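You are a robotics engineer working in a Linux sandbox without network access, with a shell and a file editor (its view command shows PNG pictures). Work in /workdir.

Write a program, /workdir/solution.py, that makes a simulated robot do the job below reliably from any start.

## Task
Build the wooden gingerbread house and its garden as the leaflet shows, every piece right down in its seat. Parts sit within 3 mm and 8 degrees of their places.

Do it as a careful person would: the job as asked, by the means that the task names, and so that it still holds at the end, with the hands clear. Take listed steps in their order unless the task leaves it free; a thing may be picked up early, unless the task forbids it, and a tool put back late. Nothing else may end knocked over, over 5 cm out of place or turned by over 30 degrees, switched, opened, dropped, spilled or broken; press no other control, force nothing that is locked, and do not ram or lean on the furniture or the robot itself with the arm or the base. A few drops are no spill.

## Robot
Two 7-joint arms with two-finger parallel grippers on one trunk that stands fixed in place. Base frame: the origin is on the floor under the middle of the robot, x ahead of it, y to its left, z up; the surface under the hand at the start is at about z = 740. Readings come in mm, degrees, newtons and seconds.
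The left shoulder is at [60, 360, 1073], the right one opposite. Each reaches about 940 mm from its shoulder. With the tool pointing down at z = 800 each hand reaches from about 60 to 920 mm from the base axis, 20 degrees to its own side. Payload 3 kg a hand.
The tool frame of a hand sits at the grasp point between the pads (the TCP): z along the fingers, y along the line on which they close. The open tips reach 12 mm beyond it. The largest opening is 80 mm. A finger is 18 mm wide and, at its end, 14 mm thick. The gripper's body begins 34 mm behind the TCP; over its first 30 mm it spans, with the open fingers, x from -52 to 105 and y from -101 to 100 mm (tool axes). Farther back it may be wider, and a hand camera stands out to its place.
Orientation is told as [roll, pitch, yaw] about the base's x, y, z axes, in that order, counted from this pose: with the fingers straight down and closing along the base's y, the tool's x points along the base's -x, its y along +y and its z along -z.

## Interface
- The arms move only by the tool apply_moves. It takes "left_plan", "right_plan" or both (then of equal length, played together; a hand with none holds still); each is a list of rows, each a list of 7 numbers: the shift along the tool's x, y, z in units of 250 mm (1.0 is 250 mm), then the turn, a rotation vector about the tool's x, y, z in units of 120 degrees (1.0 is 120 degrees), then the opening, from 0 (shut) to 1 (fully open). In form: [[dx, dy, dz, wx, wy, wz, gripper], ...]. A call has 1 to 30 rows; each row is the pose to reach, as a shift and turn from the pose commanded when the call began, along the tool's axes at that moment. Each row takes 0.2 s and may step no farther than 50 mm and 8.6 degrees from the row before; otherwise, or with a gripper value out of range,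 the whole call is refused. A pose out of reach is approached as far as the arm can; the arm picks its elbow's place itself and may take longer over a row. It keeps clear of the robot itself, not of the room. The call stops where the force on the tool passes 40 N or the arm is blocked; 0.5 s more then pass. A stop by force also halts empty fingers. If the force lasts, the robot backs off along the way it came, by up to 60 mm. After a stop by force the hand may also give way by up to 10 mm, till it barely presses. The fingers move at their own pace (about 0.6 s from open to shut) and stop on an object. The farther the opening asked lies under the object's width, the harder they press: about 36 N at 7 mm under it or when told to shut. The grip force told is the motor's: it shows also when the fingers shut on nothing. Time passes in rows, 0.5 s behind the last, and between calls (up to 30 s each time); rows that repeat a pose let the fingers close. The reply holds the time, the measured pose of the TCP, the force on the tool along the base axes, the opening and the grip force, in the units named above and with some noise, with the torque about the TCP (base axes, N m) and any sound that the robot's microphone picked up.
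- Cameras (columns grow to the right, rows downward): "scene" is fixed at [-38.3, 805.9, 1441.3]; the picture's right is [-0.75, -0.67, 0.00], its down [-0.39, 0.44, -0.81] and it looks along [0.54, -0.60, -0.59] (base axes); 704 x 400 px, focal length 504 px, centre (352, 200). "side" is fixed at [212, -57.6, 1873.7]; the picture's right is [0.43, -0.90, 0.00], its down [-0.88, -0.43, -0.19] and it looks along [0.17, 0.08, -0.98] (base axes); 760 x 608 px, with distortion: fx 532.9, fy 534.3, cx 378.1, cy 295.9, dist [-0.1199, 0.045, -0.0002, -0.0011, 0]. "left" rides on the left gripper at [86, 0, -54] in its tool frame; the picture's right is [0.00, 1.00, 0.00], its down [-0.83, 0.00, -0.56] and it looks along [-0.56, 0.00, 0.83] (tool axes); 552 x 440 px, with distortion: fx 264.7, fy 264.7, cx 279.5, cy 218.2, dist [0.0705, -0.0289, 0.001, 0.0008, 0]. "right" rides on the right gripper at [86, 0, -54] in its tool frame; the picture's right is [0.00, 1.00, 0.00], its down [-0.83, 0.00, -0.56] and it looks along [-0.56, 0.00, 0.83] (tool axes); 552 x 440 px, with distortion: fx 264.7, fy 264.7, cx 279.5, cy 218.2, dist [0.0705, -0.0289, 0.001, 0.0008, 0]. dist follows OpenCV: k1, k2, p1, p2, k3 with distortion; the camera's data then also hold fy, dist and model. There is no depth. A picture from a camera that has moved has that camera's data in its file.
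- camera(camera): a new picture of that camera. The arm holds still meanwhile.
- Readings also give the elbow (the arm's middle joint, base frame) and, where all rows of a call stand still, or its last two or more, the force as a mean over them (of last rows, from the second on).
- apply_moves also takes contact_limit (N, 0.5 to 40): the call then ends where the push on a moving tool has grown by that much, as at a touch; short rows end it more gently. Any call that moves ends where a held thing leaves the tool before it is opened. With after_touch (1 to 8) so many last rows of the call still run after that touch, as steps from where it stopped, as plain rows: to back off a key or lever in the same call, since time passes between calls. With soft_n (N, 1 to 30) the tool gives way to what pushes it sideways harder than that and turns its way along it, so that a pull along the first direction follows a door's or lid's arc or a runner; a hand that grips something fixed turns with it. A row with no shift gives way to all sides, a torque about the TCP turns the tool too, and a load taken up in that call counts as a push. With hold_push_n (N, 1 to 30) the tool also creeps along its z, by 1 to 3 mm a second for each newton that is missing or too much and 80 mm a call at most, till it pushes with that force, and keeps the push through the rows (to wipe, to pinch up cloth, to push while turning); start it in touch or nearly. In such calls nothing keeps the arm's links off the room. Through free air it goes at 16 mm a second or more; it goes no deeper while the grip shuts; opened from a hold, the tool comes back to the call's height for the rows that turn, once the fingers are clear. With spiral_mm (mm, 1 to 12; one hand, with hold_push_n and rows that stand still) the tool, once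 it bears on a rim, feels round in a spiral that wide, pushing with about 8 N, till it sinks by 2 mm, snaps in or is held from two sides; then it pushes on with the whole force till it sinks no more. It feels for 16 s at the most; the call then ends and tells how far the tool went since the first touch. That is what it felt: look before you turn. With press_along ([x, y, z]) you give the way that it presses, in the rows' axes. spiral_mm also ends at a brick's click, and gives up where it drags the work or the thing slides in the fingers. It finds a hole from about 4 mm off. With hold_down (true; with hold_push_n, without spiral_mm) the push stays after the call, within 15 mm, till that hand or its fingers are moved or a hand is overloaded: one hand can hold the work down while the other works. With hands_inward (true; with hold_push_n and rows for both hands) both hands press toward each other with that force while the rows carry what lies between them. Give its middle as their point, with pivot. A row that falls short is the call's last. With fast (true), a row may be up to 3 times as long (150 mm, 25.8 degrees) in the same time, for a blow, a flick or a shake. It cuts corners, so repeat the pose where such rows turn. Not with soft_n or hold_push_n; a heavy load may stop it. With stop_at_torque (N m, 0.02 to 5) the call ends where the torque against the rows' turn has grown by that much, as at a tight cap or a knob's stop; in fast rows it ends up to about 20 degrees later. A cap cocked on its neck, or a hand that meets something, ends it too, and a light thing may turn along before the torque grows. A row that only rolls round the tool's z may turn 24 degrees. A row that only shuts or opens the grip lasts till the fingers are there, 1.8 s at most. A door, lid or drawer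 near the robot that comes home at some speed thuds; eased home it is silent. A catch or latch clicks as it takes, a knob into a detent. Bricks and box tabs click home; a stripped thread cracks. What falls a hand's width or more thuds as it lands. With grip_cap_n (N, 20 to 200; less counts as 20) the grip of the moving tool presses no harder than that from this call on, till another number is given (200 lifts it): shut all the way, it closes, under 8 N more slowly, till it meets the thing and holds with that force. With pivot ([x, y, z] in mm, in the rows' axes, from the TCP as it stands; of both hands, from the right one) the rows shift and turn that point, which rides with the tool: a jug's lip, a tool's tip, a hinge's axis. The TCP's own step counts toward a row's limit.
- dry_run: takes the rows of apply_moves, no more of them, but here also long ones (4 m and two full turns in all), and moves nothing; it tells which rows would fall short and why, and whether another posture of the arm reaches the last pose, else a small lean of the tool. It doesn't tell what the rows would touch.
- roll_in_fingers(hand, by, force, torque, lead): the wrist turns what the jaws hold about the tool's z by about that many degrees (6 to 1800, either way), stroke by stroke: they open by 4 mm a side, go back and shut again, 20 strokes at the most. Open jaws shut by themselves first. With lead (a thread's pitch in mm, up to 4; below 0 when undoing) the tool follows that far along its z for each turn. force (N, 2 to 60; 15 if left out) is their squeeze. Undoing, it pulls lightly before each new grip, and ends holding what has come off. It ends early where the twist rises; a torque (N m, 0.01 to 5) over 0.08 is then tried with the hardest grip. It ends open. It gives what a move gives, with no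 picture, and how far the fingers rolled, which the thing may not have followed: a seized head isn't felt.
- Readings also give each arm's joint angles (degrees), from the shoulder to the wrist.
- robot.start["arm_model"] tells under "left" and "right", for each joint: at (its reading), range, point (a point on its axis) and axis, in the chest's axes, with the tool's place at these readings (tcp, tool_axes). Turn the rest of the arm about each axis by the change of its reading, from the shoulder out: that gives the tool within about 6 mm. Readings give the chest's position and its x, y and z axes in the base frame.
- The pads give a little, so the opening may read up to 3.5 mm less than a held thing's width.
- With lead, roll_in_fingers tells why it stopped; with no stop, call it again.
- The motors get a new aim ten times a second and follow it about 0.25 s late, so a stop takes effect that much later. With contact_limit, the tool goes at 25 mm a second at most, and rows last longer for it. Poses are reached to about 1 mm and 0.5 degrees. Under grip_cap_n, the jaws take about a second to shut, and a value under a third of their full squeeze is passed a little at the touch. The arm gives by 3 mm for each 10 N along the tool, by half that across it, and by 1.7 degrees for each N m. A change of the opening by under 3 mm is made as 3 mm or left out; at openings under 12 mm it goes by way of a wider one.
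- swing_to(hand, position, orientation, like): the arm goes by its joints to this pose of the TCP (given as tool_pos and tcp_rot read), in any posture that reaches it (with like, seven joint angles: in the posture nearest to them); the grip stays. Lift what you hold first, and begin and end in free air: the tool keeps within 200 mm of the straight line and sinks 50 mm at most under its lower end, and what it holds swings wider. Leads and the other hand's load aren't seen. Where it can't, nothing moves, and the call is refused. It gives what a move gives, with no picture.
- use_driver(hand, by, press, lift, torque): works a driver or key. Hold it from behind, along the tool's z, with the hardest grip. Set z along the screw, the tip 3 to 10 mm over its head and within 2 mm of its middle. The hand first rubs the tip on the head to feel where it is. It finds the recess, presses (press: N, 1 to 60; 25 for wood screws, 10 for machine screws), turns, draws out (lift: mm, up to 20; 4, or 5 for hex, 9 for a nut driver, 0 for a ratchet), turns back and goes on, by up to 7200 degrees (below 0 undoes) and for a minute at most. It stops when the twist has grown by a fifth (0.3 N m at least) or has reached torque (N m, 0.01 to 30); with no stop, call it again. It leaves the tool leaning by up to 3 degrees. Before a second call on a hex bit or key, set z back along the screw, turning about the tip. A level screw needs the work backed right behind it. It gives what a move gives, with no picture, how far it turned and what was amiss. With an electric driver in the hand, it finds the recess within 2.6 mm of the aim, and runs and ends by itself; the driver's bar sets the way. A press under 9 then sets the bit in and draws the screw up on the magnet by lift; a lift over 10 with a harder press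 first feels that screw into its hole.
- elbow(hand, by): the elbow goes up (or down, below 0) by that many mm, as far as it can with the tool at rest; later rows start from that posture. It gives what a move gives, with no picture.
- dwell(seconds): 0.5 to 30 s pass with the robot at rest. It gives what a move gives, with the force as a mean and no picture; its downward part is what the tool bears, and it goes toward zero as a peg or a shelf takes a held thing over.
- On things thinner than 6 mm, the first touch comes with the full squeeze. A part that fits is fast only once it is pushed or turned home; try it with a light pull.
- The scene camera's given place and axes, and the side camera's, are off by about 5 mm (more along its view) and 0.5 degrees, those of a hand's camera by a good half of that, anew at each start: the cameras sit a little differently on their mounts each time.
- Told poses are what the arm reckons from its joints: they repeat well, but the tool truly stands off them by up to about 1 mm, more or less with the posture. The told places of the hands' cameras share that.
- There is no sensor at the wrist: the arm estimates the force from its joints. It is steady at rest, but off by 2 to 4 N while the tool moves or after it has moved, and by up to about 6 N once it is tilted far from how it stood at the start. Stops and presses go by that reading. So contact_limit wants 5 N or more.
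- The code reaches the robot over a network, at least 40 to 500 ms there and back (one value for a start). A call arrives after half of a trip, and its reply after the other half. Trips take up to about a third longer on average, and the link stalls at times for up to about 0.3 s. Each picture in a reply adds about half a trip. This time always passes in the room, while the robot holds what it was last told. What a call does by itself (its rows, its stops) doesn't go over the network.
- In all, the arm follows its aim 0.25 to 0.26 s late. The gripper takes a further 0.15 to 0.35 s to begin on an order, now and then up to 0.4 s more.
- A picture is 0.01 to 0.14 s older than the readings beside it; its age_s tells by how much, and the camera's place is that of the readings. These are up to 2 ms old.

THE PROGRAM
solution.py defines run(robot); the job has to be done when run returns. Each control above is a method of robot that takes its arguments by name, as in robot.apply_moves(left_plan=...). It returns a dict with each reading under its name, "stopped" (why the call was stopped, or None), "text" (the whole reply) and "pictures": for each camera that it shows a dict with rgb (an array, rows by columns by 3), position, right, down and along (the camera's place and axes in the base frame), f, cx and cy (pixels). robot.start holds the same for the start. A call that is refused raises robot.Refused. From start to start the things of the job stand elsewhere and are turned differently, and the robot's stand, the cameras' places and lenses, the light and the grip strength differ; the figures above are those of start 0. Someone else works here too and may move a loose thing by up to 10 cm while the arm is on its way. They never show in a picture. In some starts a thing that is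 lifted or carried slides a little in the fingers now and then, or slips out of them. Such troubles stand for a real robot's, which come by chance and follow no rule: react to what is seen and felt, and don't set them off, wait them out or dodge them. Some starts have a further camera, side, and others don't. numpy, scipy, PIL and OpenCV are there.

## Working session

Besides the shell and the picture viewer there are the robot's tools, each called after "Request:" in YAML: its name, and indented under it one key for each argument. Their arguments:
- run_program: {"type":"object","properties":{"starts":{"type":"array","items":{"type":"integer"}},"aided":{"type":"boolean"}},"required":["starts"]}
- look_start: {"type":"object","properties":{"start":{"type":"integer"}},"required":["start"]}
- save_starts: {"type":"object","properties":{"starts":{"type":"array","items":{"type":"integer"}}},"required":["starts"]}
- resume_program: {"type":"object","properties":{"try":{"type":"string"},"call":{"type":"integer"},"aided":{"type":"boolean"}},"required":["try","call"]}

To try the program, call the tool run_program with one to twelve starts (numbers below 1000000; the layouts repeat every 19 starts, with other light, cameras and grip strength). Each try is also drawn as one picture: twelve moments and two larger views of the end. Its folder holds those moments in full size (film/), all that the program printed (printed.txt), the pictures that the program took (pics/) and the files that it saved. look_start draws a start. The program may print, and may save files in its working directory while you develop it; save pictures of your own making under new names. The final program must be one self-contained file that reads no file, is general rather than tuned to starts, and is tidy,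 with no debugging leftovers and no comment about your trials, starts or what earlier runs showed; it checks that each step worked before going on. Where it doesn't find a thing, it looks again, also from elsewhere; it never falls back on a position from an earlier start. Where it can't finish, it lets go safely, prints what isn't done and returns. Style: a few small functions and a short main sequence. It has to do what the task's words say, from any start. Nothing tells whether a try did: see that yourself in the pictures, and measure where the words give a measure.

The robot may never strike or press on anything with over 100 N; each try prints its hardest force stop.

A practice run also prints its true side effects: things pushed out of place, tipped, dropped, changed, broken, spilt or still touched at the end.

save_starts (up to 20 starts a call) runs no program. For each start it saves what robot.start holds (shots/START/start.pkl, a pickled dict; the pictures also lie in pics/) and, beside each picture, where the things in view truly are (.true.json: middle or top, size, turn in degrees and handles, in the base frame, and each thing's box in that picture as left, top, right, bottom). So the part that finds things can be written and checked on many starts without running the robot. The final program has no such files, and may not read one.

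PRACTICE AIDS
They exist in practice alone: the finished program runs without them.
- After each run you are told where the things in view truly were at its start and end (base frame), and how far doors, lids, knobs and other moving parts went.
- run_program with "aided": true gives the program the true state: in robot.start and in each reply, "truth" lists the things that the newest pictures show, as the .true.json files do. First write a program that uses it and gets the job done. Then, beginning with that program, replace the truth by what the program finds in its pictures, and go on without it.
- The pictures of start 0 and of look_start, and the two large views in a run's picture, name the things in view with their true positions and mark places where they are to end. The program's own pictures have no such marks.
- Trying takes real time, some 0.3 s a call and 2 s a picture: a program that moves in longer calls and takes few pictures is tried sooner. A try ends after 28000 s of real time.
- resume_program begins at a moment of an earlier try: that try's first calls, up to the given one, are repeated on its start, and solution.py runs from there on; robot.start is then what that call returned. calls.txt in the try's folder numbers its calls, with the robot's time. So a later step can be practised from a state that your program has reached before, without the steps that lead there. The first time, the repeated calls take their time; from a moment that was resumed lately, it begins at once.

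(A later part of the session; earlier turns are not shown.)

View /tmp/a.png

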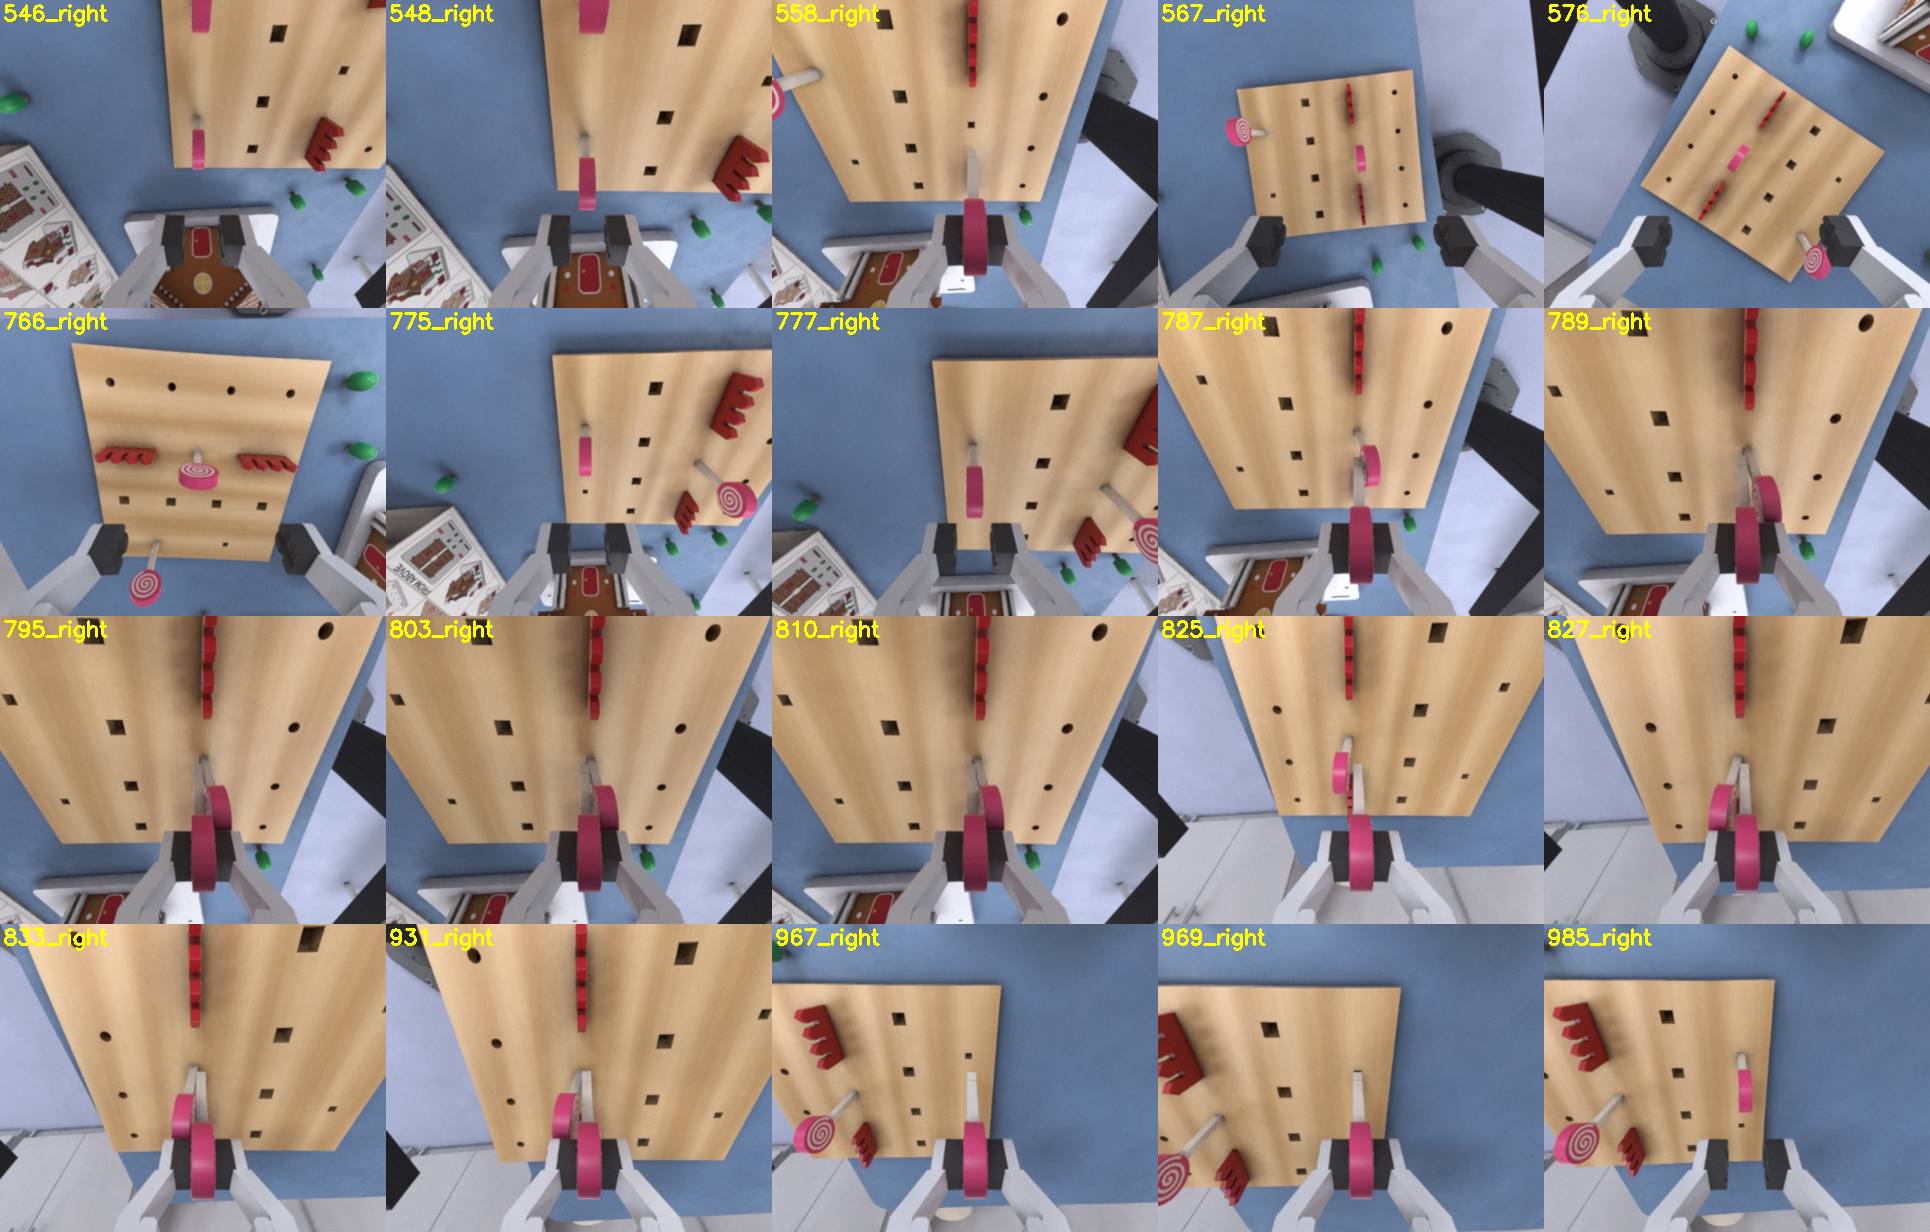

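```bash
cd /workdir/dev; wc -l p*.py d_debug.py; cat p5*.py
```

```text
   220 p1_geo.py
   159 p2_models.py
   353 p3_vision.py
   185 p4_arm.py
   499 p5_plan.py
   441 p6_site.py
   450 p7_task.py
    88 d_debug.py
  2395 total
# ---------------------------------------------------------------- things and grips

class Thing:
    """A deck, a part or a place for a part, with its pose relative to whatever carries it."""

    def __init__(self, kind, local, carrier=None, depth=0.0):
        self.kind, self.shape, self.local, self.carrier = kind, SHAPES[kind], local, carrier
        self.depth = depth          # of a place: how far a part sinks into it
        self.place = None           # of a part: the place that it is in
        self.urgent = False         # of a part: others have been taken down to get at it
        self.misses = 0             # of a part: how often the fingers failed to get it

    @property
    def frame(self):
        return self.carrier.frame @ self.local if self.carrier else self.local

    @property
    def middle(self):
        return apply(self.frame, self.shape.middle)

    def put(self, frame, carrier):
        self.carrier, self.local = carrier, inverse(carrier.frame) @ frame if carrier else frame

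    @property
    def way_out(self):
        """The direction in which a part leaves this place, or the place that it is in."""
        return unit((self.place or self).frame[:3, 2] + Z) if (self.place or self).depth else Z


def nearest_twin(kind, frame, reference):
    """Of the poses in which a part looks the same, the one that is turned least from the reference."""
    twins = [frame @ twin for twin in SYMMETRIES[kind]]
    return max(twins, key=lambda twin: np.trace(twin[:3, :3].T @ reference[:3, :3]))


@dataclasses.dataclass(eq=False)
class Grip:
    frame: np.ndarray           # the tool's pose in the part's frame
    width: float
    cost: float = 0.0
    play: float = 0.25          # degrees by which the part may lean between the pads


SPARE = 8.0                     # by which the fingers open wider than a part
SHORT = 3.0                     # by which a part may be let fall into a spare hole
ROUGH = 20.0                    # the play of a grip in which the part's pose is not known


def upright_grips(width, z, tilts, xs=(0,), yaw=0, floor=-99, play=0.25, cost=0):
    """Grips on an upright part, tilted about the line on which the fingers close; the tips stay above the floor."""
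    result = []
    for x, tilt in itertools.product(xs, tilts):
        tips = 12 * np.cos(np.radians(tilt)) + 9.3 * abs(np.sin(np.radians(tilt)))
        frame = turn(Z, yaw) @ shift(x, 0, max(z, floor + 1.5 + tips)) @ turn(Y, tilt) @ DOWN
        result.append(Grip(frame, width, cost + (x / 20) ** 2, play))
    return result


LEANS = (-50, -40, -25, -10, 0, 10, 25, 40, 50)
TILTS = (-50, -40, -33, -28, -15, 0, 15, 30, 40, 45, 49, 55, 62)
UPRIGHT_GRIPS = {
    'post': upright_grips(20, 59, LEANS),
    'wall': upright_grips(6, 81, (-35, -25, -15, 0, 15, 25, 35), (-26, -13, 0, 13, 26)),
    'gable': upright_grips(6, 108, LEANS[1:-1]) + upright_grips(6, 104, LEANS[1:-1], (-24, 24)),
    'beam': upright_grips(14, 13, LEANS[1:-1], (-20, 0, 20), 90) + upright_grips(14, 13, LEANS, (-40, 40), 90),
    'roof': [grip for yaw in range(0, 180, 30)
             for grip in upright_grips(18, 0, range(-30, 31, 15), yaw=yaw, floor=6, play=2)],
    'chimney': upright_grips(24, 30, LEANS),
    'lollipop': upright_grips(10, 67, LEANS),
    'gumdrop': upright_grips(18, 0, (-43, -40, -37, -20, 0, 20, 40, 55), floor=0),
    'fence': upright_grips(56, 18, LEANS, yaw=90) + upright_grips(6, 22, LEANS)
    + upright_grips(56, 29, range(-35, 36, 7), yaw=90, cost=3)}


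def pinches(axis, width, *points):
    """Lines on which the fingers can close on a part, each as (point, direction, width), with their twins."""
    lines = [(np.array(point, float), np.array(axis, float)) for point in points]
    lines += [(point * (-1, -1, 1), axis * (-1, -1, 1)) for point, axis in lines if point[0] or point[1]]
    return [(point, axis, width) for point, axis in lines]


PINCHES = {
    'post': pinches(Y, 20, (0, 0, 59), (0, 0, 35), (0, 0, 12)),
    'wall': pinches(Y, 6, (0, 0, 77), (28, 0, 77), (30, 0, 43), (28, 0, 10), (0, 0, 10))
    + pinches(X, 79, (0, 0, 72), (0, 0, 43), (0, 0, 15)),
    'gable': pinches(Y, 6, (0, 0, 108), (24, 0, 104), (50, 0, 86), (76, 0, 79), (39, 0, 36), (38, 0, 10), (0, 0, 10))
    + pinches(Z, 14, (82, 0, 79)),
    'beam': pinches(X, 14, (0, 0, 10), (0, 40, 10)) + pinches(Z, 26, (0, 0, 7), (0, 25, 7)),
    'roof': [pinch for yaw in range(0, 180, 30) for pinch in pinches(turn(Z, yaw)[:3, 0], 18, (0, 0, 17))]
    + pinches(X, 60, (0, 0, -3), (0, 25, -3)) + pinches(Z, 6, (0, 52, 3), (30, 52, 3), (-30, 52, 3))
    + pinches(Z, 12, (24, 25, 0), (24, -25, 0)),
    'chimney': pinches(Y, 24, (0, 0, 29)) + pinches(Y, 20, (0, 0, 12)) + pinches(Y, 7, (0, 0, -7))
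    + pinches(Z, 46, (0, 0, 12)),
    'lollipop': pinches(Y, 10, (0, 0, 65)) + pinches(X, 34, (0, 0, 62)) + pinches(X, 7, (0, 0, 25))
    + pinches(Y, 7, (0, 0, 25)),
    'gumdrop': pinches(Y, 18, (0, 0, 7), (0, 0, 12)) + pinches(Y, 8, (0, 0, -10)) + pinches(Z, 32, (0, 0, 4)),
    'fence': pinches(Y, 6, (0, 0, 14), (18, 0, 14)) + pinches(X, 56, (0, 0, 18), (0, 0, 8))}


@functools.cache
def fingers(opening):
    return Solids([apply(frame, hull.points) for frame in finger_frames(opening) for hull in FINGER.hulls])


def pinch_poses(line, toward):
    """The two poses of the tool that close on this line and point as nearly as they can toward that direction."""
    point, axis = line
    along = unit(toward - axis * (toward @ axis))
    return [pose(point, np.c_[np.cross(axis, along), axis, along]) @ half for half in HALF_TURNS]


def drawn_back(tool, width, room):
    """Draws the tool back, so that a corner of the pads grips, till the tips are clear; also tells how far."""
    corner = np.array([-7.9 * np.clip(4 * tool[2, 0], -1, 1), 0, 10.4])
    for share in (0, 0.3, 0.5, 0.6, 0.7, 0.8, 0.9, 0.95, 1):
        if room.clearance(fingers(width + SPARE), tool @ shift(*-share * corner), 3) > (1.6 if share < 0.85 else 0.75):
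            return tool @ shift(*-share * corner), share
    return None, 1


def fitted_grips(kind, frame, room):
    """Grips on a part that lies in this pose."""
    result = []
    twin = frame @ min(SYMMETRIES[kind], key=lambda twin: abs((frame @ twin)[2, 1]).round(2))
    for point, axis, width in PINCHES[kind]:
        line = apply(twin, point), twin[:3, :3] @ axis
        for upright, tilt in itertools.product(pinch_poses(line, -Z) if abs(line[1][2]) < 0.8 else [], TILTS):
            tool, share = drawn_back(upright @ turn(Y, tilt), width, room)
            if tool is not None:
                result.append(Grip(inverse(frame) @ tool, width, 1 + share + 2 * (width > 70), 2))
    return result


def rough_grips(part, room, bearing):
    """Grips from all sides across a part, which turns somehow as the fingers close on it."""
    cloud, widest, result = apply(part.frame, part.shape.cloud), 25 if part.kind in PLATES else 72, []
    points = np.unique([part.shape.middle] + [point for point, _, _ in PINCHES[part.kind]], axis=0)
    for point, yaw, tilt in itertools.product(apply(part.frame, points), range(0, 360, 15), (-30, 0, 25, 45)):
        tool = pose(point, bearing[:3, :3]) @ turn(Z, yaw) @ turn(Y, tilt) @ DOWN
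        local = apply(inverse(tool), cloud)
        span = local[(np.abs(local[:, 0]) < 13) & (local[:, 2] < 14), 1]
        width = int(np.ptp(span)) + 2
        centred = tool @ shift(y=(span.min() + span.max()) / 2)
        tool, share = drawn_back(centred, width, room) if width < widest else (None, 1)
        if tool is not None:
            lever = np.linalg.norm((point - part.middle)[:2])
            result.append(Grip(inverse(part.frame) @ tool, width, share + width / 12 + lever / 25, ROUGH))
    return result


@functools.cache
def usual_grips(kind):
    """The grips for a part that stands, and those for one that lies on the table."""
    lying = [shift(z=TABLE_Z) @ rest for rest in RESTS[kind] if abs(rest[2, 2]) < 0.5]
    return sum((fitted_grips(kind, frame, Room([(SHAPES[kind], frame)])) for frame in lying), UPRIGHT_GRIPS[kind])


# ---------------------------------------------------------------- free ways

class Room:
    """What a hand has to keep clear of: the table, and shapes each with its pose."""

    def __init__(self, solids):
        clouds = [apply(frame, shape.cloud) for shape, frame in solids]
        self.cloud = np.concatenate([np.zeros((1, 3)), *clouds]).T.astype(np.float32)
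        self.flats = [(shape, inverse(frame)) for shape, frame in solids if shape in map(SHAPES.get, FIXTURES)]

    def clearance(self, solids, frame, enough=16):
        corners = apply(frame, solids.corners)
        low, high = corners.min(0) - enough, corners.max(0) + enough
        near = self.cloud[:, ((self.cloud > low[:, None]) & (self.cloud < high[:, None])).all(0)].T
        near = apply(inverse(frame), near)
        near = near[((near > solids.corners.min(0) - enough) & (near < solids.corners.max(0) + enough)).all(1)]
        return min(corners[:, 2].min() - TABLE_Z, solids.distances(near).min(initial=enough),
                   *[shape.distances(apply(to_shape, corners)).min() for shape, to_shape in self.flats])

    def sweep(self, solids, start, end, enough):
        """The clearance all along the straight way between two poses that are turned alike."""
        way = (end - start)[:3, 3] @ start[:3, :3]
        return self.clearance(swept(solids, *way.round()), start, max(enough, 0))


@functools.lru_cache(2000)
def swept(solids, *way):
    """The space that these bodies pass through when they are shifted this way."""
    return Solids([np.r_[hull.points, hull.points + way] for hull in solids.hulls])


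def slides_off(tool, way_out):
    """Tells whether open fingers can leave a part in this direction."""
    return abs(tool[:3, 1] @ way_out) < 0.1 and tool[:3, 2] @ way_out < -0.4


def backed(tool, distance, way_out):
    """The pose this far along the way by which an open hand comes to a part and leaves it."""
    back = 0 if slides_off(tool, way_out) else min(distance, 25)
    return shift(*(distance - back) * way_out) @ tool @ shift(z=-back)


def strain(margins):
    return np.where(margins > 2, (np.maximum(20 - margins, 0) / 9) ** 2, np.inf)


def route(hand, room, end, load=None, start=None, straight=False):
    """Poses that lead the hand to the end, with its load (a shape and its pose) over whatever stands on the way.

    Either every joint turns the direct way, or the hand goes straight.
    """
    start, first = (hand.frame, hand.joints) if start is None else (start, hand.chain.solve(start[None])[0][0])
    six, last = twist(inverse(start) @ end), hand.chain.alike(hand.chain.solve(end[None])[0][0], first)
    count = int(max(np.linalg.norm(six[:3]) / 33, np.linalg.norm(six[3:]) / 6.5, np.abs(last - first).max() / 9)) + 2
    angles = np.linspace(first, last, count)
    line = [start @ untwist(share * six) for share in np.linspace(0, 1, count)]
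    across = np.array([start, *(line if straight else hand.chain.forward(angles)[0])[1:-1], end])
    across[:, 2, 3] = np.linspace(start[2, 3], end[2, 3], count)
    movers = [(PALM, pose()), (fingers(round(max(hand.width, hand.opening))), pose())] + [load] * bool(load)

    def free_height(tool, joints):
        bodies = [(solids, tool @ local) for solids, local in movers] + [(WRIST, hand.chain.wrist(tool, joints))]
        for lift in np.arange(0, 1170 - tool[2, 3], 12):
            if all(room.clearance(solids, shift(z=lift) @ frame) >= 15 for solids, frame in bodies):
                return tool[2, 3] + lift
        return tool[2, 3]

    heights = maximum_filter1d(list(map(free_height, across, angles)), 3)
    across[:, 2, 3] = np.minimum(np.maximum.accumulate(heights), np.maximum.accumulate(heights[::-1])[::-1])
    return [*across, end]


def sampled(poses, count=10):
    return [poses[k] for k in np.linspace(0, len(poses) - 1, count).astype(int)]


def viewpoint(point, distance, yaw, pitch):
    """The tool's pose at which its camera looks at the point."""
    tool = turn(Z, yaw) @ turn(Y, pitch) @ DOWN
    return shift(*(point - apply(tool @ MOUNT, distance * Z))) @ tool


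# ---------------------------------------------------------------- planning how a part gets to its place

Way = collections.namedtuple('Way', 'cost twin out')    # twin turns the part's frame for a grip; out is where to leave
Leg = collections.namedtuple('Leg', 'cost hand grip start place end taker drags', defaults=[None, False])
HEIGHTS = (0, 25, 70)


class Access:
    """Rates the ways in which open fingers can come to a part at a place, and leave it."""

    def __init__(self, site, place, solids):
        self.site, self.place = site, place
        self.room, self.near = Room(solids), Room([*solids, (place.shape, place.frame)])
        self.loose = place in site.things and not place.place
        self.frames = shift(z=SHORT * (place in site.stores)) @ place.frame @ np.array(SYMMETRIES[place.kind])
        self.cases, self.best_way, self.snags = map(functools.cache, (self._cases, self._best_way, self._snags))

    def _cases(self, grip):
        """For each twin of the part with which this grip keeps the hand above ground, its number and the tool."""
        tools = self.frames[:1 if grip.play == ROUGH else None] @ grip.frame
        corners = np.r_[PALM.corners, fingers(grip.width + SPARE).corners] @ tools[:, :3, :3].transpose(0, 2, 1)
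        corners += tools[:, None, :3, 3]
        heights = corners[..., 2] - self.site.level_at(corners.reshape(-1, 3)).reshape(len(tools), -1)
        wrists = tools[:, 2, 3] - 207 * tools[:, 2, 2]
        free = (heights.min(1) > 0.7) & (tools[:, 2, 2] < 0.1) & (wrists > TABLE_Z + 110)
        free &= self.site.short_of_back(corners, -15).all(1)
        return [(grip, number, tools[number]) for number in np.flatnonzero(free)]

    def _snags(self, out):
        frames = [shift(*height * np.array(out)) @ self.place.frame for height in (25, 100)]
        return self.room.sweep(self.place.shape, *frames, 1) < -1.5

    def _crowding(self, room, tools, width):
        """The cost of taking open fingers through these poses and then straight up; infinite if they would touch."""
        tools, tips = [*tools, shift(z=90) @ tools[-1]], 3.5
        gap = min(12, self.room.sweep(fingers(width + SPARE), *tools[-2:], 12))
        for stretch in zip(tools, tools[1:]):
            gap = min(gap, room.sweep(PALM, *stretch, gap))
            tips = min(tips, room.sweep(fingers(width + SPARE), *stretch, tips))
            if gap < self.site.margin or tips < 0.7:
                return np.inf
        return ((12 - gap) / 4) ** 2 + ((3.5 - tips) / 1.8) ** 2

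    def _best_way(self, grip, number):
        tool, ways = self.frames[number] @ grip.frame, []
        failures = sum(np.abs(twist(inverse(tool) @ failed)).max() < 9 for failed in self.site.failures)
        for extra, out in ((0, self.place.way_out), (0.5, -tool[:3, 2]))[:1 + (self.loose and tool[2, 2] > -0.98)]:
            cost = self._crowding(self.near, [backed(tool, height, out) for height in HEIGHTS], grip.width)
            if cost < np.inf and not slides_off(tool, out):
                lifted = [shift(*height * out) @ tool for height in HEIGHTS]
                cost = max(cost, self._crowding(self.room, lifted, grip.width))
            cost += extra + 8 * (cost < np.inf and self.loose and self.snags(tuple(out.round(1))))
            ways.append(Way(cost + 4 * failures, SYMMETRIES[self.place.kind][number], out))
        return min(ways, key=lambda way: way.cost)


def ways_to_hold(site, place, holds, solids):
    """For each of these pairs of a hand and a grip, the best way to hold a part at this place, if there is one."""
    access, result = Access(site, place, solids), {}
    for hand in site.hands:
        cases = [case for holder, grip in holds if holder is hand for case in access.cases(grip)]
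        if not cases:
            continue
        tools = np.array([tool for _, _, tool in cases])
        joints, margins = hand.chain.solve(tools)
        costs = (np.degrees(np.arccos(np.minimum(-tools[:, 2, 2], 1))) / 30) ** 2 + strain(margins)
        for k in np.argsort(costs):
            grip, number, tool = cases[k]
            least = result[hand, grip].cost if (hand, grip) in result else np.inf
            if costs[k] < least and costs[k] + (way := access.best_way(grip, number)).cost < least:
                gap = access.room.clearance(WRIST, hand.chain.wrist(tool, joints[k]), 40)
                cost = costs[k] + way.cost + ((40 - gap) / 12) ** 2
                if gap > 4 + site.margin and cost < least:
                    result[hand, grip] = way._replace(cost=cost)
    return result


def ways_to_pick(site, part, solids, rough=False):
    if part.carrier in site.hands:
        held = dataclasses.replace(part.carrier.grip, frame=inverse(part.local), cost=0)
        return {(part.carrier, held): Way(0, pose(), Z)} if rough or held.play < ROUGH else {}
    grips = UPRIGHT_GRIPS[part.kind] if part.frame[2, 2] > 0.5 else []
    if not part.place:
        room = Room([*solids, (part.shape, part.frame)])
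        if rough:
            grips = rough_grips(part, room, site.decks['board'].frame)
        else:
            grips = grips + fitted_grips(part.kind, part.frame, room)
    return ways_to_hold(site, part, list(itertools.product(site.hands, grips)), solids)


def spare_holes(site, kind):
    return [place for place in site.stores if place.kind == kind and site.is_empty(place)]


def steady_rests(kind):
    return [rest for rest in RESTS[kind] if rest[2, 2] > 0.9] if kind == 'roof' else \
        [rest for rest in RESTS[kind] if abs(rest[2, 2]) < 0.5 or rest[2, 2] > 0.9 and kind == 'beam']


def lowered(shape, frame, points):
    """The shape turned as in this pose, over the origin and with the lowest of these points at z = 0."""
    frame = pose(rotation=frame[:3, :3]) @ shift(*-shape.middle)
    return shift(z=-apply(frame, points)[:, 2].min()) @ frame


def spare_spots(site, kind, rests, solids, count):
    """Poses just above free spots of the table, in which a part rests in one of these ways; the roomiest first."""
    room, spots = Room(solids), []
    for x, y in RANDOM.uniform((site.bounds[0, 0] + 40, -550), (700, 550), (80 * count, 2)):
        frame = shift(x, y, TABLE_Z + 2) @ turn(Z, RANDOM.uniform(0, 360)) @ rests[RANDOM.integers(len(rests))]
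        if len(spots) < 3 * count and site.on_table(apply(frame, SHAPES[kind].corners), 35).all():
            if room.clearance(SHAPES[kind], shift(z=18) @ frame, 20) >= 19.9:
                spots.append((room.clearance(SHAPES[kind], shift(z=60) @ frame, 62), Thing(kind, frame)))
    return [spot for _, spot in sorted(spots, key=lambda pair: -pair[0])[:count]]


def hands_apart(giver, taker):
    """Tells whether two hands with these grips can come to a part and leave it without touching each other."""
    other = inverse(giver.frame) @ taker.frame
    if np.linalg.norm(other[:3, 3]) < 22 or other[2, 2] > 0.3:
        return False
    room = Room([(shape, shift(z=1500) @ frame) for shape, frame in hand_bodies(giver.width + SPARE)])
    return all(room.clearance(solids, shift(z=1500 + leave) @ other @ shift(z=-come)) > gap
               for come, leave in ((0, 0), (30, 0), (70, 0), (0, 30), (0, 70))
               for solids, gap in ((PALM, 14), (fingers(taker.width + SPARE), 5)))


def meeting(room, giver, giver_grip, taker, taker_grip, shape):
    """A pose in the air at which both hands reach a part with these grips, and its cost."""
    count = 3000
    frames = placed(Rotation.random(count, RANDOM).as_matrix(), np.tile(shape.middle, (count, 1)),
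                    RANDOM.uniform((380, -200, 900), (640, 200, 1080), (count, 3)))
    ends = [(hand, frames @ grip.frame) for hand, grip in ((giver, giver_grip), (taker, taker_grip))]
    costs = sum(4 * np.maximum(tools[:, 2, 2] + 0.5, 0) ** 2 + 4 * np.maximum(hand.sign * tools[:, 1, 2] + 0.4, 0) ** 2
                for hand, tools in ends) + (frames[:, 2, 3] - 900) / 100
    picks = np.argsort(costs)[:120]
    costs = costs[picks] + sum(strain(hand.chain.solve(tools[picks] @ shift(z=-40))[1] - 5) for hand, tools in ends)
    for cost, k in sorted(zip(costs, picks))[:30]:
        bodies = [(shape, frames[k])] + [(PALM, tools[k] @ shift(z=-back)) for _, tools in ends for back in (0, 80)]
        if cost < np.inf and all(room.clearance(*body, 40) >= 40 for body in bodies):
            if all(room.clearance(WRIST, hand.chain.wrist(tools[k], hand.chain.solve(tools[k][None])[0][0]), 30) >= 30
                   for hand, tools in ends):
                return frames[k], cost
    return None, np.inf


def handovers(part, start, onward, solids, count=5):
    """Legs at whose end the other hand takes the part."""
    pairs = [(way.cost + grip.cost + cost + 10, hand, grip, way, taker,
              Grip(twin @ taken.frame, taken.width, 0, taken.play))
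             for (hand, grip), way in start.items() for (taker, taken), cost in onward.items() if taker is not hand
             for twin in SYMMETRIES[part.kind][::len(SYMMETRIES[part.kind]) // 5 + 1]]
    pairs.sort(key=lambda pair: pair[0] + 3 * (pair[2].frame[:3, 2] @ pair[5].frame[:3, 2]))
    room, legs, possible = Room(solids), [], (pair for pair in pairs[:4000] if hands_apart(pair[2], pair[5]))
    for cost, hand, grip, way, taker, taken in itertools.islice(possible, 3 * count):
        frame, extra = meeting(room, hand, grip, taker, taken, part.shape) if len(legs) < count else (None, np.inf)
        if frame is not None:
            legs.append(Leg(cost + extra, hand, grip, way, Thing(part.kind, frame), Way(0, pose(), Z), (taker, taken)))
    return legs


def plan(site, part, goal):
    """The first leg of the easiest way to the goal: direct, or by a spare hole, a free spot or the other hand."""
    solids, kind = site.solids(part), part.kind
    start, onward, legs = ways_to_pick(site, part, solids), {}, []
    detour = 16 if kind in PLATES else 6        # the rack's slots are tight and have no lead-in

    def consider(place, grips):
        ways = ways_to_hold(site, place, {*start, *onward, *itertools.product(site.hands, grips)}, solids)
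        exits = [ways[hold].cost + onward[hold] for hold in ways if hold in onward]
        beyond = 0 if place is goal else detour + min(exits, default=np.inf)
        for (hand, grip), way in ways.items() if beyond < np.inf else ():
            cost = way.cost + grip.cost + beyond
            onward[hand, grip] = min(cost, onward.get((hand, grip), np.inf))
            if (hand, grip) in start:
                legs.append(Leg(cost + start[hand, grip].cost, hand, grip, start[hand, grip], place, way))

    holes = [place for place in spare_holes(site, kind) if place is not goal]
    for places, grips, margin in (([goal], UPRIGHT_GRIPS[kind], 10), (holes, UPRIGHT_GRIPS[kind], 22),
                                  ([goal, *holes[:2]], usual_grips(kind), 22)):
        for place in places if start else ():
            consider(place, grips)
        if not onward:
            return None
        if leg := first_in_reach(site, part, legs, min(onward.values()) + margin):
            return leg
    for place in spare_spots(site, kind, steady_rests(kind), solids, 24):
        if len({leg.place for leg in legs if not leg.place.depth}) < 4:
            consider(place, [])
    return first_in_reach(site, part, legs + handovers(part, start, onward, solids), np.inf)


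def plan_away(site, part, holes=True):
    """A leg that takes a part to a spare hole or a free spot; failing all else in a rough grip, turned as it is."""
    solids, kind = site.solids(part), part.kind
    anyhow = [[lowered(part.shape, part.frame, part.shape.corners)]] * (not part.place)
    if part.carrier in site.hands:
        tips = apply(inverse(part.local), fingers(OPEN).corners)
        anyhow.append([lowered(part.shape, DOWN @ part.local, np.r_[part.shape.corners, tips])])
    for rough in (False, True)[:1 if part.place else 2]:
        start = ways_to_pick(site, part, solids, rough)
        start = dict(sorted(start.items(), key=lambda item: item[1].cost + item[0][1].cost)[:40])
        for rests in ([None] * holes + [steady_rests(kind)]) * (not rough) + anyhow if start else ():
            places = spare_spots(site, kind, rests, solids, 10) if rests else spare_holes(site, kind)
            legs = [Leg(start[hand, grip].cost + grip.cost + way.cost, hand, grip, start[hand, grip], place, way)
                    for place in places for (hand, grip), way in ways_to_hold(site, place, start, solids).items()]
            if leg := first_in_reach(site, part, legs, np.inf):
                return leg
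    return None


def drag_spots(site, part, room):
    """Spots nearby to which a lying plate can be dragged without meeting anything; the nearest first."""
    centre, moves = pose(part.middle), RANDOM.normal(size=(500, 6)) * (60, 60, 0, 0, 0, 30)
    for six in sorted(moves[np.abs(moves[:, 5]) < 65], key=np.linalg.norm):
        path = [centre @ untwist(share * six) @ inverse(centre) @ part.frame for share in np.linspace(0.1, 1, 8)]
        middle = part.middle + six[:3]
        end = rested(part.shape, path[-1], site.level_at(middle[None])[0])
        if site.on_table(middle, 60) and end[2, 3] < middle[2] + 2 \
                and all(room.clearance(part.shape, shift(z=2.5) @ frame, 1) > 0 for frame in [end, *path]):
            yield Thing(part.kind, end)


def plan_drag(site, part):
    """A leg that drags a lying plate, under two fingertips, to a spot where it can be gripped."""
    solids, up = site.solids(part), part.frame[:3, 1] * np.sign(part.frame[2, 1])
    if part.kind not in PLATES or part.carrier or up[2] < 0.85:
        return None
    face = inverse(part.frame) @ pose(part.middle + 3 * up, Rotation.align_vectors([up], [Z])[0].as_matrix())
    grips = [Grip(face @ grip.frame, grip.width, 0, ROUGH) for yaw in range(0, 360, 20)
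             for grip in upright_grips(24, 0, (-25, 0, 25, 40), yaw=yaw, floor=1)]
    start, legs = ways_to_hold(site, part, list(itertools.product(site.hands, grips)), solids), []
    for number, spot in enumerate(itertools.islice(drag_spots(site, part, Room(solids)), 60 if start else 0)):
        if len({leg.place for leg in legs}) > 5:
            break
        onward = [way.cost + grip.cost for (_, grip), way in ways_to_pick(site, spot, solids).items()]
        for hold, way in ways_to_hold(site, spot, start, solids).items() if onward else ():
            cost = start[hold].cost + way.cost + 2 * min(onward) + number / 6
            legs.append(Leg(cost, *hold, start[hold], spot, way, drags=True))
    return first_in_reach(site, part, legs, np.inf)


def first_in_reach(site, part, legs, limit):
    """The cheapest leg under the limit that the robot says it can follow; the others tried are taken off the list."""
    legs.sort(key=lambda leg: leg.cost)
    for leg in [leg for leg in legs[:25] if leg.cost < limit]:
        hand, poses, room = leg.hand, [], Room(site.solids(part))
        site.park(site.other(hand))
        stops = (part, leg.start, None), (leg.place, leg.end, (part.shape, inverse(leg.grip.frame)))
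        for place, way, load in stops[part.carrier is hand:]:
            tool = place.frame @ way.twin @ leg.grip.frame
            above = shift(*(max(place.depth, 25) + 55) * way.out) @ tool
            poses += sampled(route(hand, room, above, load, poses[-1] if poses else None)[:-1]) + [tool, above]
        if hand.reaches(poses):
            return leg
        del legs[0]
    return None
```

```bash
cd /workdir/dev; cat p3*.py
```

```text
# ---------------------------------------------------------------- pictures

def chroma(rgb):
    logs = np.log(rgb.astype(np.float32) + 12)
    return logs[..., ::2] - logs[..., 1:2]


class View:
    """A picture of a hand's camera, with the pose and the opening of that hand."""

    def __init__(self, picture, hand):
        self.hand, self.width = hand, hand.width
        self.image = cv2.GaussianBlur(picture['rgb'].astype(np.float32), (0, 0), 0.7)
        self.size = np.array(self.image.shape[1::-1])
        self.focal = np.array([picture['f'], picture['fy']], np.float32)
        self.centre = np.array([picture['cx'], picture['cy']], np.float32) - 0.5
        self.distortion = np.array(picture['dist'], np.float32)
        axes = Rotation.from_matrix(np.c_[picture['right'], picture['down'], picture['along']]).as_matrix()
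        self.tool = hand.offset @ pose(picture['position'], axes) @ inverse(MOUNT)

    @property
    def camera(self):
        return self.tool @ self.hand.mount

    def colours(self):
        """For each pixel and colour, 100 for a match down to -100 for none."""
        tints = chroma(self.image) - self.hand.tint.astype(np.float32)
        offs = [np.linalg.norm(tints - row[:2], axis=2) / row[2] for row in CHROMAS.astype(np.float32)]
        return np.dstack([(200 / (1 + off ** 4) - 100).astype(np.int8) for off in [*offs, self.image.max(2) / 80]])

    def grain(self):
        """For each pixel, a complex number with twice the angle of its gradient, and a size of 1 at a clear edge."""
        slopes = cv2.Sobel(self.image, -1, 1, 0, scale=1 / 8) + 1j * cv2.Sobel(self.image, -1, 0, 1, scale=1 / 8)
        grain = (slopes ** 2).sum(2) / ((np.abs(slopes) ** 2).sum(2) + 40)
        return cv2.GaussianBlur(grain.real, (0, 0), 1) + 1j * cv2.GaussianBlur(grain.imag, (0, 0), 1)

    def project(self, points):
        """Pixels of points in the camera's frame."""
        depth = np.maximum(points[..., 2], 1e-3)
        x, y = np.clip(points[..., 0] / depth, -1.6, 1.6), np.clip(points[..., 1] / depth, -1.6, 1.6)
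        k1, k2, p1, p2, k3 = self.distortion
        r2 = x * x + y * y
        radial = 1 + r2 * (k1 + r2 * (k2 + r2 * k3))
        bent = np.stack([x * radial + 2 * p1 * x * y + p2 * (r2 + 2 * x * x),
                         y * radial + 2 * p2 * x * y + p1 * (r2 + 2 * y * y)], -1)
        return (bent * self.focal + self.centre).astype(np.float32)

    def rays(self, pixels):
        """The directions in the base frame that the pixels look along, each 1 mm deep."""
        flat = cv2.undistortPoints(((pixels - self.centre) / self.focal)[:, None], np.eye(3), self.distortion)[:, 0]
        return np.c_[flat, np.ones(len(flat))] @ self.camera[:3, :3].T

    def meet(self, pixels, height):
        """The points at this height that the pixels show."""
        rays, eye = self.rays(pixels), self.camera[:3, 3]
        return eye + rays * ((height - eye[2]) / np.minimum(rays[:, 2], -1e-3))[:, None]

    def framed(self, pixels, border=4):
        return ((pixels > border) & (pixels < self.size - 1 - border)).all(-1)

    def entries(self, points, others, fingers=True):
        """For each of the other things and the hand's parts, how far along the way to each point it is met."""
        hand = [(FINGER, self.tool @ frame) for frame in finger_frames(self.width)] + [(PALM_FACE, self.tool)]
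        shares = [np.ones(len(points))]
        for solids, frame, margin in [(*o, -0.15) for o in others] + [(*o, 0.7) for o in hand * fingers]:
            shares.append(solids.entry((inverse(frame) @ self.camera)[:3, 3], apply(inverse(frame), points), margin))
        return np.array(shares)

    def shows(self, points, others=(), fingers=True):
        """Tells which points lie in the picture, clear of the hand and of other things."""
        seen = self.framed(self.project(apply(inverse(self.camera), points)))
        seen[seen] = self.entries(points[seen], others, fingers).min(0) >= 1
        return seen


class Evidence:
    """A view together with what the known things hide in it and what they account for."""

    def __init__(self, view, others=(), fingers=True):
        self.view = view
        grid = np.stack(np.meshgrid(*[np.arange(1.5, size + 2, 4) for size in view.size]), -1)
        shares = view.entries(view.camera[:3, 3] + 2000 * view.rays(grid.reshape(-1, 2)), others, fingers)
        self.depth = 2000 * shares.min(0).reshape(grid.shape[:2])
        nearest = shares.argmin(0).reshape(grid.shape[:2])
        self.colour = np.array([-1] + [shape.colour for shape, _ in others] + [-1] * 3)[nearest]
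        self.printed = np.isin(nearest, [k for k, (shape, _) in enumerate(others, 1) if shape is SHAPES['leaflet']])
        known = np.kron(self.printed, np.ones((4, 4), np.uint8))[:view.size[1], :view.size[0]].copy()
        for shape, frame in others:
            edges = shape.edges[facing_edges(shape, frame, view)]
            at, seen, _ = self.sample(apply(inverse(view.camera) @ frame, edges))
            known[at[0][seen], at[1][seen]] = 1
        self.known_edges = cv2.dilate(known, np.ones((5, 5)))
        fresh = view.grain * (1 - np.float32(0.85) * self.known_edges)
        real, imaginary = (cv2.GaussianBlur(half, (0, 0), 4)[2::4, 2::4] for half in (fresh.real, fresh.imag))
        self.haze = (real + 1j * imaginary) / (np.hypot(real, imaginary) + 0.15)

    def sample(self, points):
        """The rows and columns of points in the camera's frame, whether they show, and whether a thing hides them."""
        pixels = self.view.project(points)
        column, row = np.moveaxis(np.clip(pixels + 0.5, 0, self.view.size - 1).astype(int), -1, 0)
        depth = self.depth[row // 4, column // 4]
        framed, clear = self.view.framed(pixels), points[..., 2] < depth + 6
        return (row, column), framed & clear, framed & ~clear & (depth > 110)

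    def colour_match(self, at, colours):
        match = self.view.colours[(*at, colours)] / np.float32(100)
        coarse = at[0] // 4, at[1] // 4
        return np.where((self.colour[coarse] == colours) | self.printed[coarse], np.minimum(match, 0.3), match)

    def grain(self, at, rough):
        if rough:
            return self.haze[at[0] // 4, at[1] // 4]
        return self.view.grain[at] * (1 - np.float32(0.7) * self.known_edges[at])

    def edge_spots(self, colour, count):
        """Pixels at random on unexplained edges of this colour, and for each another one along the edge."""
        tinted = cv2.dilate(np.uint8(self.view.colours[..., colour] > 0), np.ones((3, 3))) > 0
        rows, columns = np.nonzero(tinted & (np.abs(self.view.grain) > 0.35) & (self.known_edges == 0))
        spots = np.c_[columns, rows][self.depth[rows // 4, columns // 4] > 110]
        spots = np.r_[spots, [self.view.size // 2]]
        _, cells, crowds = np.unique(spots // 48 @ (1, 99), return_inverse=True, return_counts=True)
        spots = RANDOM.choice(spots, count, p=crowds[cells] ** -0.5 / (crowds ** 0.5).sum())
        along = 1j * np.sqrt(self.view.grain[spots[:, 1], spots[:, 0]]) * RANDOM.choice([-3, 3], count)
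        return spots, spots + np.c_[along.real, along.imag]


# ---------------------------------------------------------------- fitting shapes to edges

def facing_edges(shape, frame, view):
    """Numbers of the shape's edge points that are turned toward the camera or lie on the outline."""
    rays = unit(shape.edges - (inverse(frame) @ view.camera)[:3, 3])
    left, right = dot(shape.left, rays), dot(shape.right, rays)
    sharp = (dot(shape.left, shape.right) < 0.85) | (shape.signs != 0)
    facing = np.minimum(left, right) < np.where(shape.signs != 0, -0.25, 0)
    return np.flatnonzero(np.where(sharp, facing & (np.abs(dot(shape.tangents, rays)) < 0.97), left * right < 0))


def visible_edges(shape, frame, view, others=()):
    index = facing_edges(shape, frame, view)
    return index[view.shows(apply(frame, shape.edges[index]), [(shape, frame), *others], shape is not PADS)]


def match_edges(shape, frame, view, index, reach):
    """Looks across each edge point for the picture's edge, up to reach pixels away.

    Gives the points and their cross directions in the shape's frame, the mm to a pixel,
    the offsets found in pixels and a weight for each.
    """
    to_camera = inverse(view.camera) @ frame
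    points, sums = shape.edges[index], shape.left[index] + shape.right[index]
    rays = unit(points - inverse(to_camera)[:3, 3])
    smooth = (dot(shape.left, shape.right)[index] >= 0.85) & (shape.signs[index] == 0)
    outward = sums - rays * dot(sums, rays)[:, None]
    across = unit(np.where(smooth[:, None], outward, np.cross(rays, shape.tangents[index])))
    seen = apply(to_camera, points)
    pixels = view.project(seen)
    stride = view.project(seen + 0.2 * across @ to_camera[:3, :3].T) - pixels
    scale = 0.2 / (np.linalg.norm(stride, axis=1) + 1e-9)
    offsets = np.arange(-reach - 1, reach + 1.1, 0.5, dtype=np.float32)
    maps = pixels[:, None] + unit(stride)[:, None] * offsets[:, None]
    profile = cv2.remap(view.image, maps.astype(np.float32), None, cv2.INTER_CUBIC, borderMode=cv2.BORDER_REPLICATE)
    change = profile[:, 2:] - profile[:, :-2]
    slope = np.linalg.norm(change, axis=2)
    before, peak, after = slope[:, :-2], slope[:, 1:-1], slope[:, 2:]
    allowed = (peak >= before) & (peak > after) & (shape.signs[index, None] * change[:, 1:-1].sum(2) <= 0)
    strength = peak ** 2 / (peak ** 2 + 8.0 ** 2) * allowed
    strongest = np.argmax(strength * peak ** 0.25 * np.exp(-(offsets[2:-2] / reach) ** 2), axis=1)
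    at = np.arange(len(strongest)), strongest
    fraction = (after[at] - before[at]) / (2 * (2 * peak[at] - before[at] - after[at]) + 1e-6)
    return points, across, scale, offsets[2:-2][strongest] + 0.5 * np.clip(fraction, -1, 1), strength[at]


def edge_equations(shape, frame, view, index, reach):
    """Weighted linear equations for the twist, in the shape's frame, that lays its edges on the picture's."""
    points, across, scale, offsets, strength = match_edges(shape, frame, view, index, reach)
    noise, spacing = 0.3 + 0.25 * reach, np.minimum(1, shape.steps[index] / scale / 3)
    weight = np.sqrt(strength / (1 + (offsets / (0.35 * reach)) ** 2) ** 2 * spacing) / noise
    rows = np.c_[across, np.radians(np.cross(points, across))] / scale[:, None]
    return rows * weight[:, None], offsets * weight, strength * (np.abs(offsets) < 1.2)


def adjoint(frame):
    """Turns a twist told in this frame into the same twist told in the outer one."""
    rotation = frame[:3, :3]
    return np.block([[rotation, np.radians(np.cross(frame[:3, 3], rotation.T).T)], [np.zeros((3, 3)), rotation]])


def fit(shape, guess, views, spread, axes=None, others=(), reaches=(6, 6, 4, 3, 2, 1.5, 1.5, 1.5), start=None):
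    """Fits a shape's pose to the edges in the views.

    The pose may differ from the guess by about spread: three shifts and three turns, told in the frame
    axes. Gives the pose and the share of the shape's edges that were found.
    """
    axes = pose(apply(guess, shape.middle)) if axes is None else axes
    six = np.zeros(6) if start is None else twist(inverse(axes) @ start @ inverse(guess) @ axes)
    for turn_number, reach in enumerate(reaches):
        frame = axes @ untwist(six) @ inverse(axes) @ guess
        if turn_number % 3 == 0:
            indices = [visible_edges(shape, frame, view, others) for view in views]
        parts = [edge_equations(shape, frame, view, index, reach)
                 for view, index in zip(views, indices) if len(index) > 3]
        if not parts:
            return guess, 0.0
        rows, values, found = map(np.concatenate, zip(*parts))
        rows = rows @ adjoint(inverse(frame) @ axes @ shift(*six[:3]))
        prior = 1 / np.square(spread)
        six = six + np.linalg.solve(rows.T @ rows + np.diag(prior), rows.T @ values - prior * six)
    return axes @ untwist(six) @ inverse(axes) @ guess, found.sum() / (len(found) + 8)


def best(results):
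    """Of results that each hold a pose and its score, the one with the highest score."""
    return max(results, key=lambda result: result[1])


# ---------------------------------------------------------------- searching for shapes

def jittered(frames, pivot, spread, count):
    """Copies of the poses, each shifted and turned at random about that point of it."""
    frames = np.repeat(frames, count, axis=0)
    six = RANDOM.normal(size=(len(frames), 6)) * spread * (np.arange(len(frames)) % count > 0)[:, None]
    pivots = frames[:, :3, :3] @ pivot + frames[:, :3, 3]
    frames[:, :3, :3] = Rotation.from_rotvec(six[:, 3:], degrees=True).as_matrix() @ frames[:, :3, :3]
    frames[:, :3, 3] = pivots + six[:, :3] - frames[:, :3, :3] @ pivot
    return frames


def likeness(shape, frames, evidence, detail=90, rough=False):
    """How well the shape's colours and edges match the evidence, at each of many poses: 2.5 at best."""
    if len(frames) * detail > 60000:
        return np.concatenate([likeness(shape, half, evidence, detail, rough) for half in np.array_split(frames, 2)])
    faces = np.linspace(0, len(shape.points) - 1, detail).astype(int)
    edges = np.linspace(0, len(shape.edges) - 1, 2 * detail).astype(int)
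    sharp = (dot(shape.left, shape.right)[edges] < 0.85) | (shape.signs[edges] != 0)
    sums = np.zeros((4, len(frames)))
    for shown in evidence:
        view = shown.view
        local = (inverse(view.camera) @ frames).astype(np.float32)
        near = view.framed(view.project(local[:, :3, :3] @ shape.middle + local[:, :3, 3]), -shape.radius / 2)
        rotations, origins = local[near, :3, :3].transpose(0, 2, 1), local[near, None, :3, 3]

        def turned(vectors):
            return vectors.astype(np.float32) @ rotations

        points = turned(shape.points[faces]) + origins
        at, seen, hidden = shown.sample(points)
        weight = np.maximum(-dot(points, turned(shape.normals[faces])) / np.abs(points[..., 2] + 1e-3), 0)
        match = shown.colour_match(at, shape.colours[faces])
        sums[:2, near] += dot(weight, seen * match), dot(weight, seen + 0.6 * hidden)
        points, tangents = turned(shape.edges[edges]) + origins, turned(shape.tangents[edges])
        at, seen, hidden = shown.sample(points)
        left, right = dot(points, turned(shape.left[edges])) < 0, dot(points, turned(shape.right[edges])) < 0
        weight = np.where(left != right, 1, 0.5 * (sharp & left))
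        along = tangents[..., :2] * points[..., 2:] - points[..., :2] * tangents[..., 2:]
        doubled = (along[..., 0] - 1j * along[..., 1]) ** 2
        match = -(shown.grain(at, rough) * doubled).real / (np.abs(doubled) + 1e-6)
        sums[2:, near] += dot(weight, seen * match), dot(weight, seen + 0.6 * hidden)
    return sums[0] / (sums[1] + detail / 16) + 1.5 * sums[2] / (sums[3] + detail / 9)


def climb(shape, frames, evidence, spread, keep=40, rounds=6):
    """Improves the likeliest of many poses by ever smaller random steps; gives them best first."""
    frames = frames[np.argsort(-likeness(shape, frames, evidence, 14, spread[0] > 3))[:40 * keep]]
    frames = frames[np.argsort(-likeness(shape, frames, evidence, 45, spread[0] > 3))]
    cells = np.c_[(frames[:, :3, :3] @ shape.middle + frames[:, :3, 3]) / (4 * spread[0]), 3 * frames[:, 2, 2]]
    distinct = np.unique(np.c_[cells.round(), np.arange(len(frames)) % 2], axis=0, return_index=True)[1]
    frames = frames[np.sort(distinct)[:keep]]
    for scale in np.geomspace(1, 0.1, rounds):
        brood = jittered(frames, shape.middle, scale * np.asarray(spread), 16)
        scores = likeness(shape, brood, evidence, 60, scale * spread[0] > 2).reshape(-1, 16)
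        order = np.argsort(-scores.max(1))[:max(8, int(keep * (0.2 + scale)))]
        frames = brood[16 * order + scores.argmax(1)[order]]
    return frames


def placed(rotations, points, where):
    """Poses with these rotations that bring the points to where they are seen."""
    frames = np.tile(pose(), (len(rotations), 1, 1))
    frames[:, :3, :3], frames[:, :3, 3] = rotations, where - dot(rotations, points[:, None])
    return frames


def resting_guesses(shape, rest, shown, count):
    """Poses at random in which the shape, resting as told, lays one of its level edges on an edge of its colour."""
    picks = RANDOM.choice(np.flatnonzero(np.abs(shape.tangents @ rest[2, :3]) < 0.2), count)
    points, tangents = apply(rest, shape.edges[picks]), shape.tangents[picks] @ rest[:3, :3].T
    here, ahead = (shown.view.meet(pixels, points[:, 2]) for pixels in shown.edge_spots(shape.colour, count))
    yaws = np.arctan2(*(ahead - here).T[1::-1]) - np.arctan2(tangents[:, 1], tangents[:, 0])
    return placed(Rotation.from_rotvec(yaws[:, None] * Z).as_matrix(), points, here) @ rest


def tumbled_guesses(shape, shown, count):
    """Poses at random in which the shape, turned anyhow, lays one of its edges on an edge of its colour."""
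    picks = RANDOM.choice(np.flatnonzero(shape.signs == 0), count)
    spots, ahead = shown.edge_spots(shape.colour, count)
    normals = unit(np.cross(shown.view.rays(spots), shown.view.rays(ahead)))
    rotations = Rotation.from_quat(RANDOM.normal(size=(count, 4)))
    tangents = rotations.apply(shape.tangents[picks])
    aligned = Rotation.from_rotvec(unit(np.cross(normals, tangents)) * np.arcsin(dot(normals, tangents))[:, None])
    rotations = (aligned * rotations).as_matrix()
    perched = RANDOM.random(count) < 0.2
    levels = TABLE_Z + np.where(perched, RANDOM.uniform(0, 140, count), RANDOM.choice([0, DECK], count))
    heights = levels + dot(rotations[:, 2], shape.edges[picks]) - (rotations[:, 2] @ shape.corners.T).min(1)
    return placed(rotations, shape.edges[picks], shown.view.meet(spots, heights))


def calibrate(hand, views, shape, guess):
    """Refines where the hand's camera sits, from the pads and a deck seen from many sides; gives the deck's pose."""
    spread = np.r_[[5, 5, 5, 0.5, 0.5, 0.5], [9, 9, 1, 0.03, 0.03, 3], [0.3, 0.3, 0.3, 0.03, 0.03, 0.03] * len(views)]
    errors, mount = np.zeros(len(spread)), hand.mount
    for reach in (8, 6, 4, 3, 2, 1.5, 1.5, 1.5):
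        matrix, vector, sixes = np.diag(spread ** -2.0), -errors / spread ** 2, errors.reshape(-1, 6)
        for k, view in enumerate(map(copy.copy, views), 2):
            view.tool = view.tool @ untwist(sixes[k])
            for target, frame in ((shape, guess @ untwist(sixes[1])), (PADS, view.tool)):
                index = visible_edges(target, frame, view)
                if len(index) > 10:
                    rows, values, _ = edge_equations(target, frame, view, index, reach)
                    full = np.zeros((len(rows), len(sixes), 6))
                    full[:, 0] = -rows @ adjoint(inverse(frame) @ view.tool)
                    if target is shape:
                        full[:, 1], full[:, k] = rows, full[:, 0]
                    full, weight = full.reshape(len(rows), -1), 1 if target is shape else 2 / len(views)
                    matrix, vector = matrix + weight * full.T @ full, vector + weight * full.T @ values
        errors = errors + np.linalg.solve(matrix, vector)
        hand.mount = untwist(errors[:6]) @ mount
    return guess @ untwist(errors[6:12])


def find_pads(hand, views):
    """Finds roughly where the hand's camera sits, from the pads of the open fingers; also the table's tint."""
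    tints = np.concatenate([chroma(view.image[:280:4, ::4]).reshape(-1, 2) for view in views])
    blueness = tints[:, 1] - tints[:, 0]
    hand.tint = np.median(tints[blueness > np.percentile(blueness, 92) - 0.12], axis=0)
    view = copy.copy(views[0])
    view.image = np.mean([other.image for other in views], axis=0)
    guesses = jittered(view.tool[None], np.zeros(3), [5, 5, 5, 0, 0, 0], 3000)
    frames = climb(PADS, guesses, [Evidence(view, fingers=False)], [1.5, 1.5, 1.5, 0, 0, 0], 20)
    hand.mount = inverse(frames[0]) @ view.camera


def table_bounds(views):
    """The least and the greatest x and y at which the views show the table's top."""
    points = []
    for view in views:
        plain = np.linalg.norm(chroma(view.image[::4, ::4]) - view.hand.tint, axis=2) < 0.07
        pixels = 4 * np.argwhere(cv2.erode(plain.astype(np.uint8), np.ones((3, 3))))[:, ::-1]
        points += [view.meet(pixels, TABLE_Z)[:, :2]] if len(pixels) else []
    return np.percentile(np.concatenate(points), [0.2, 99.8], axis=0)
```

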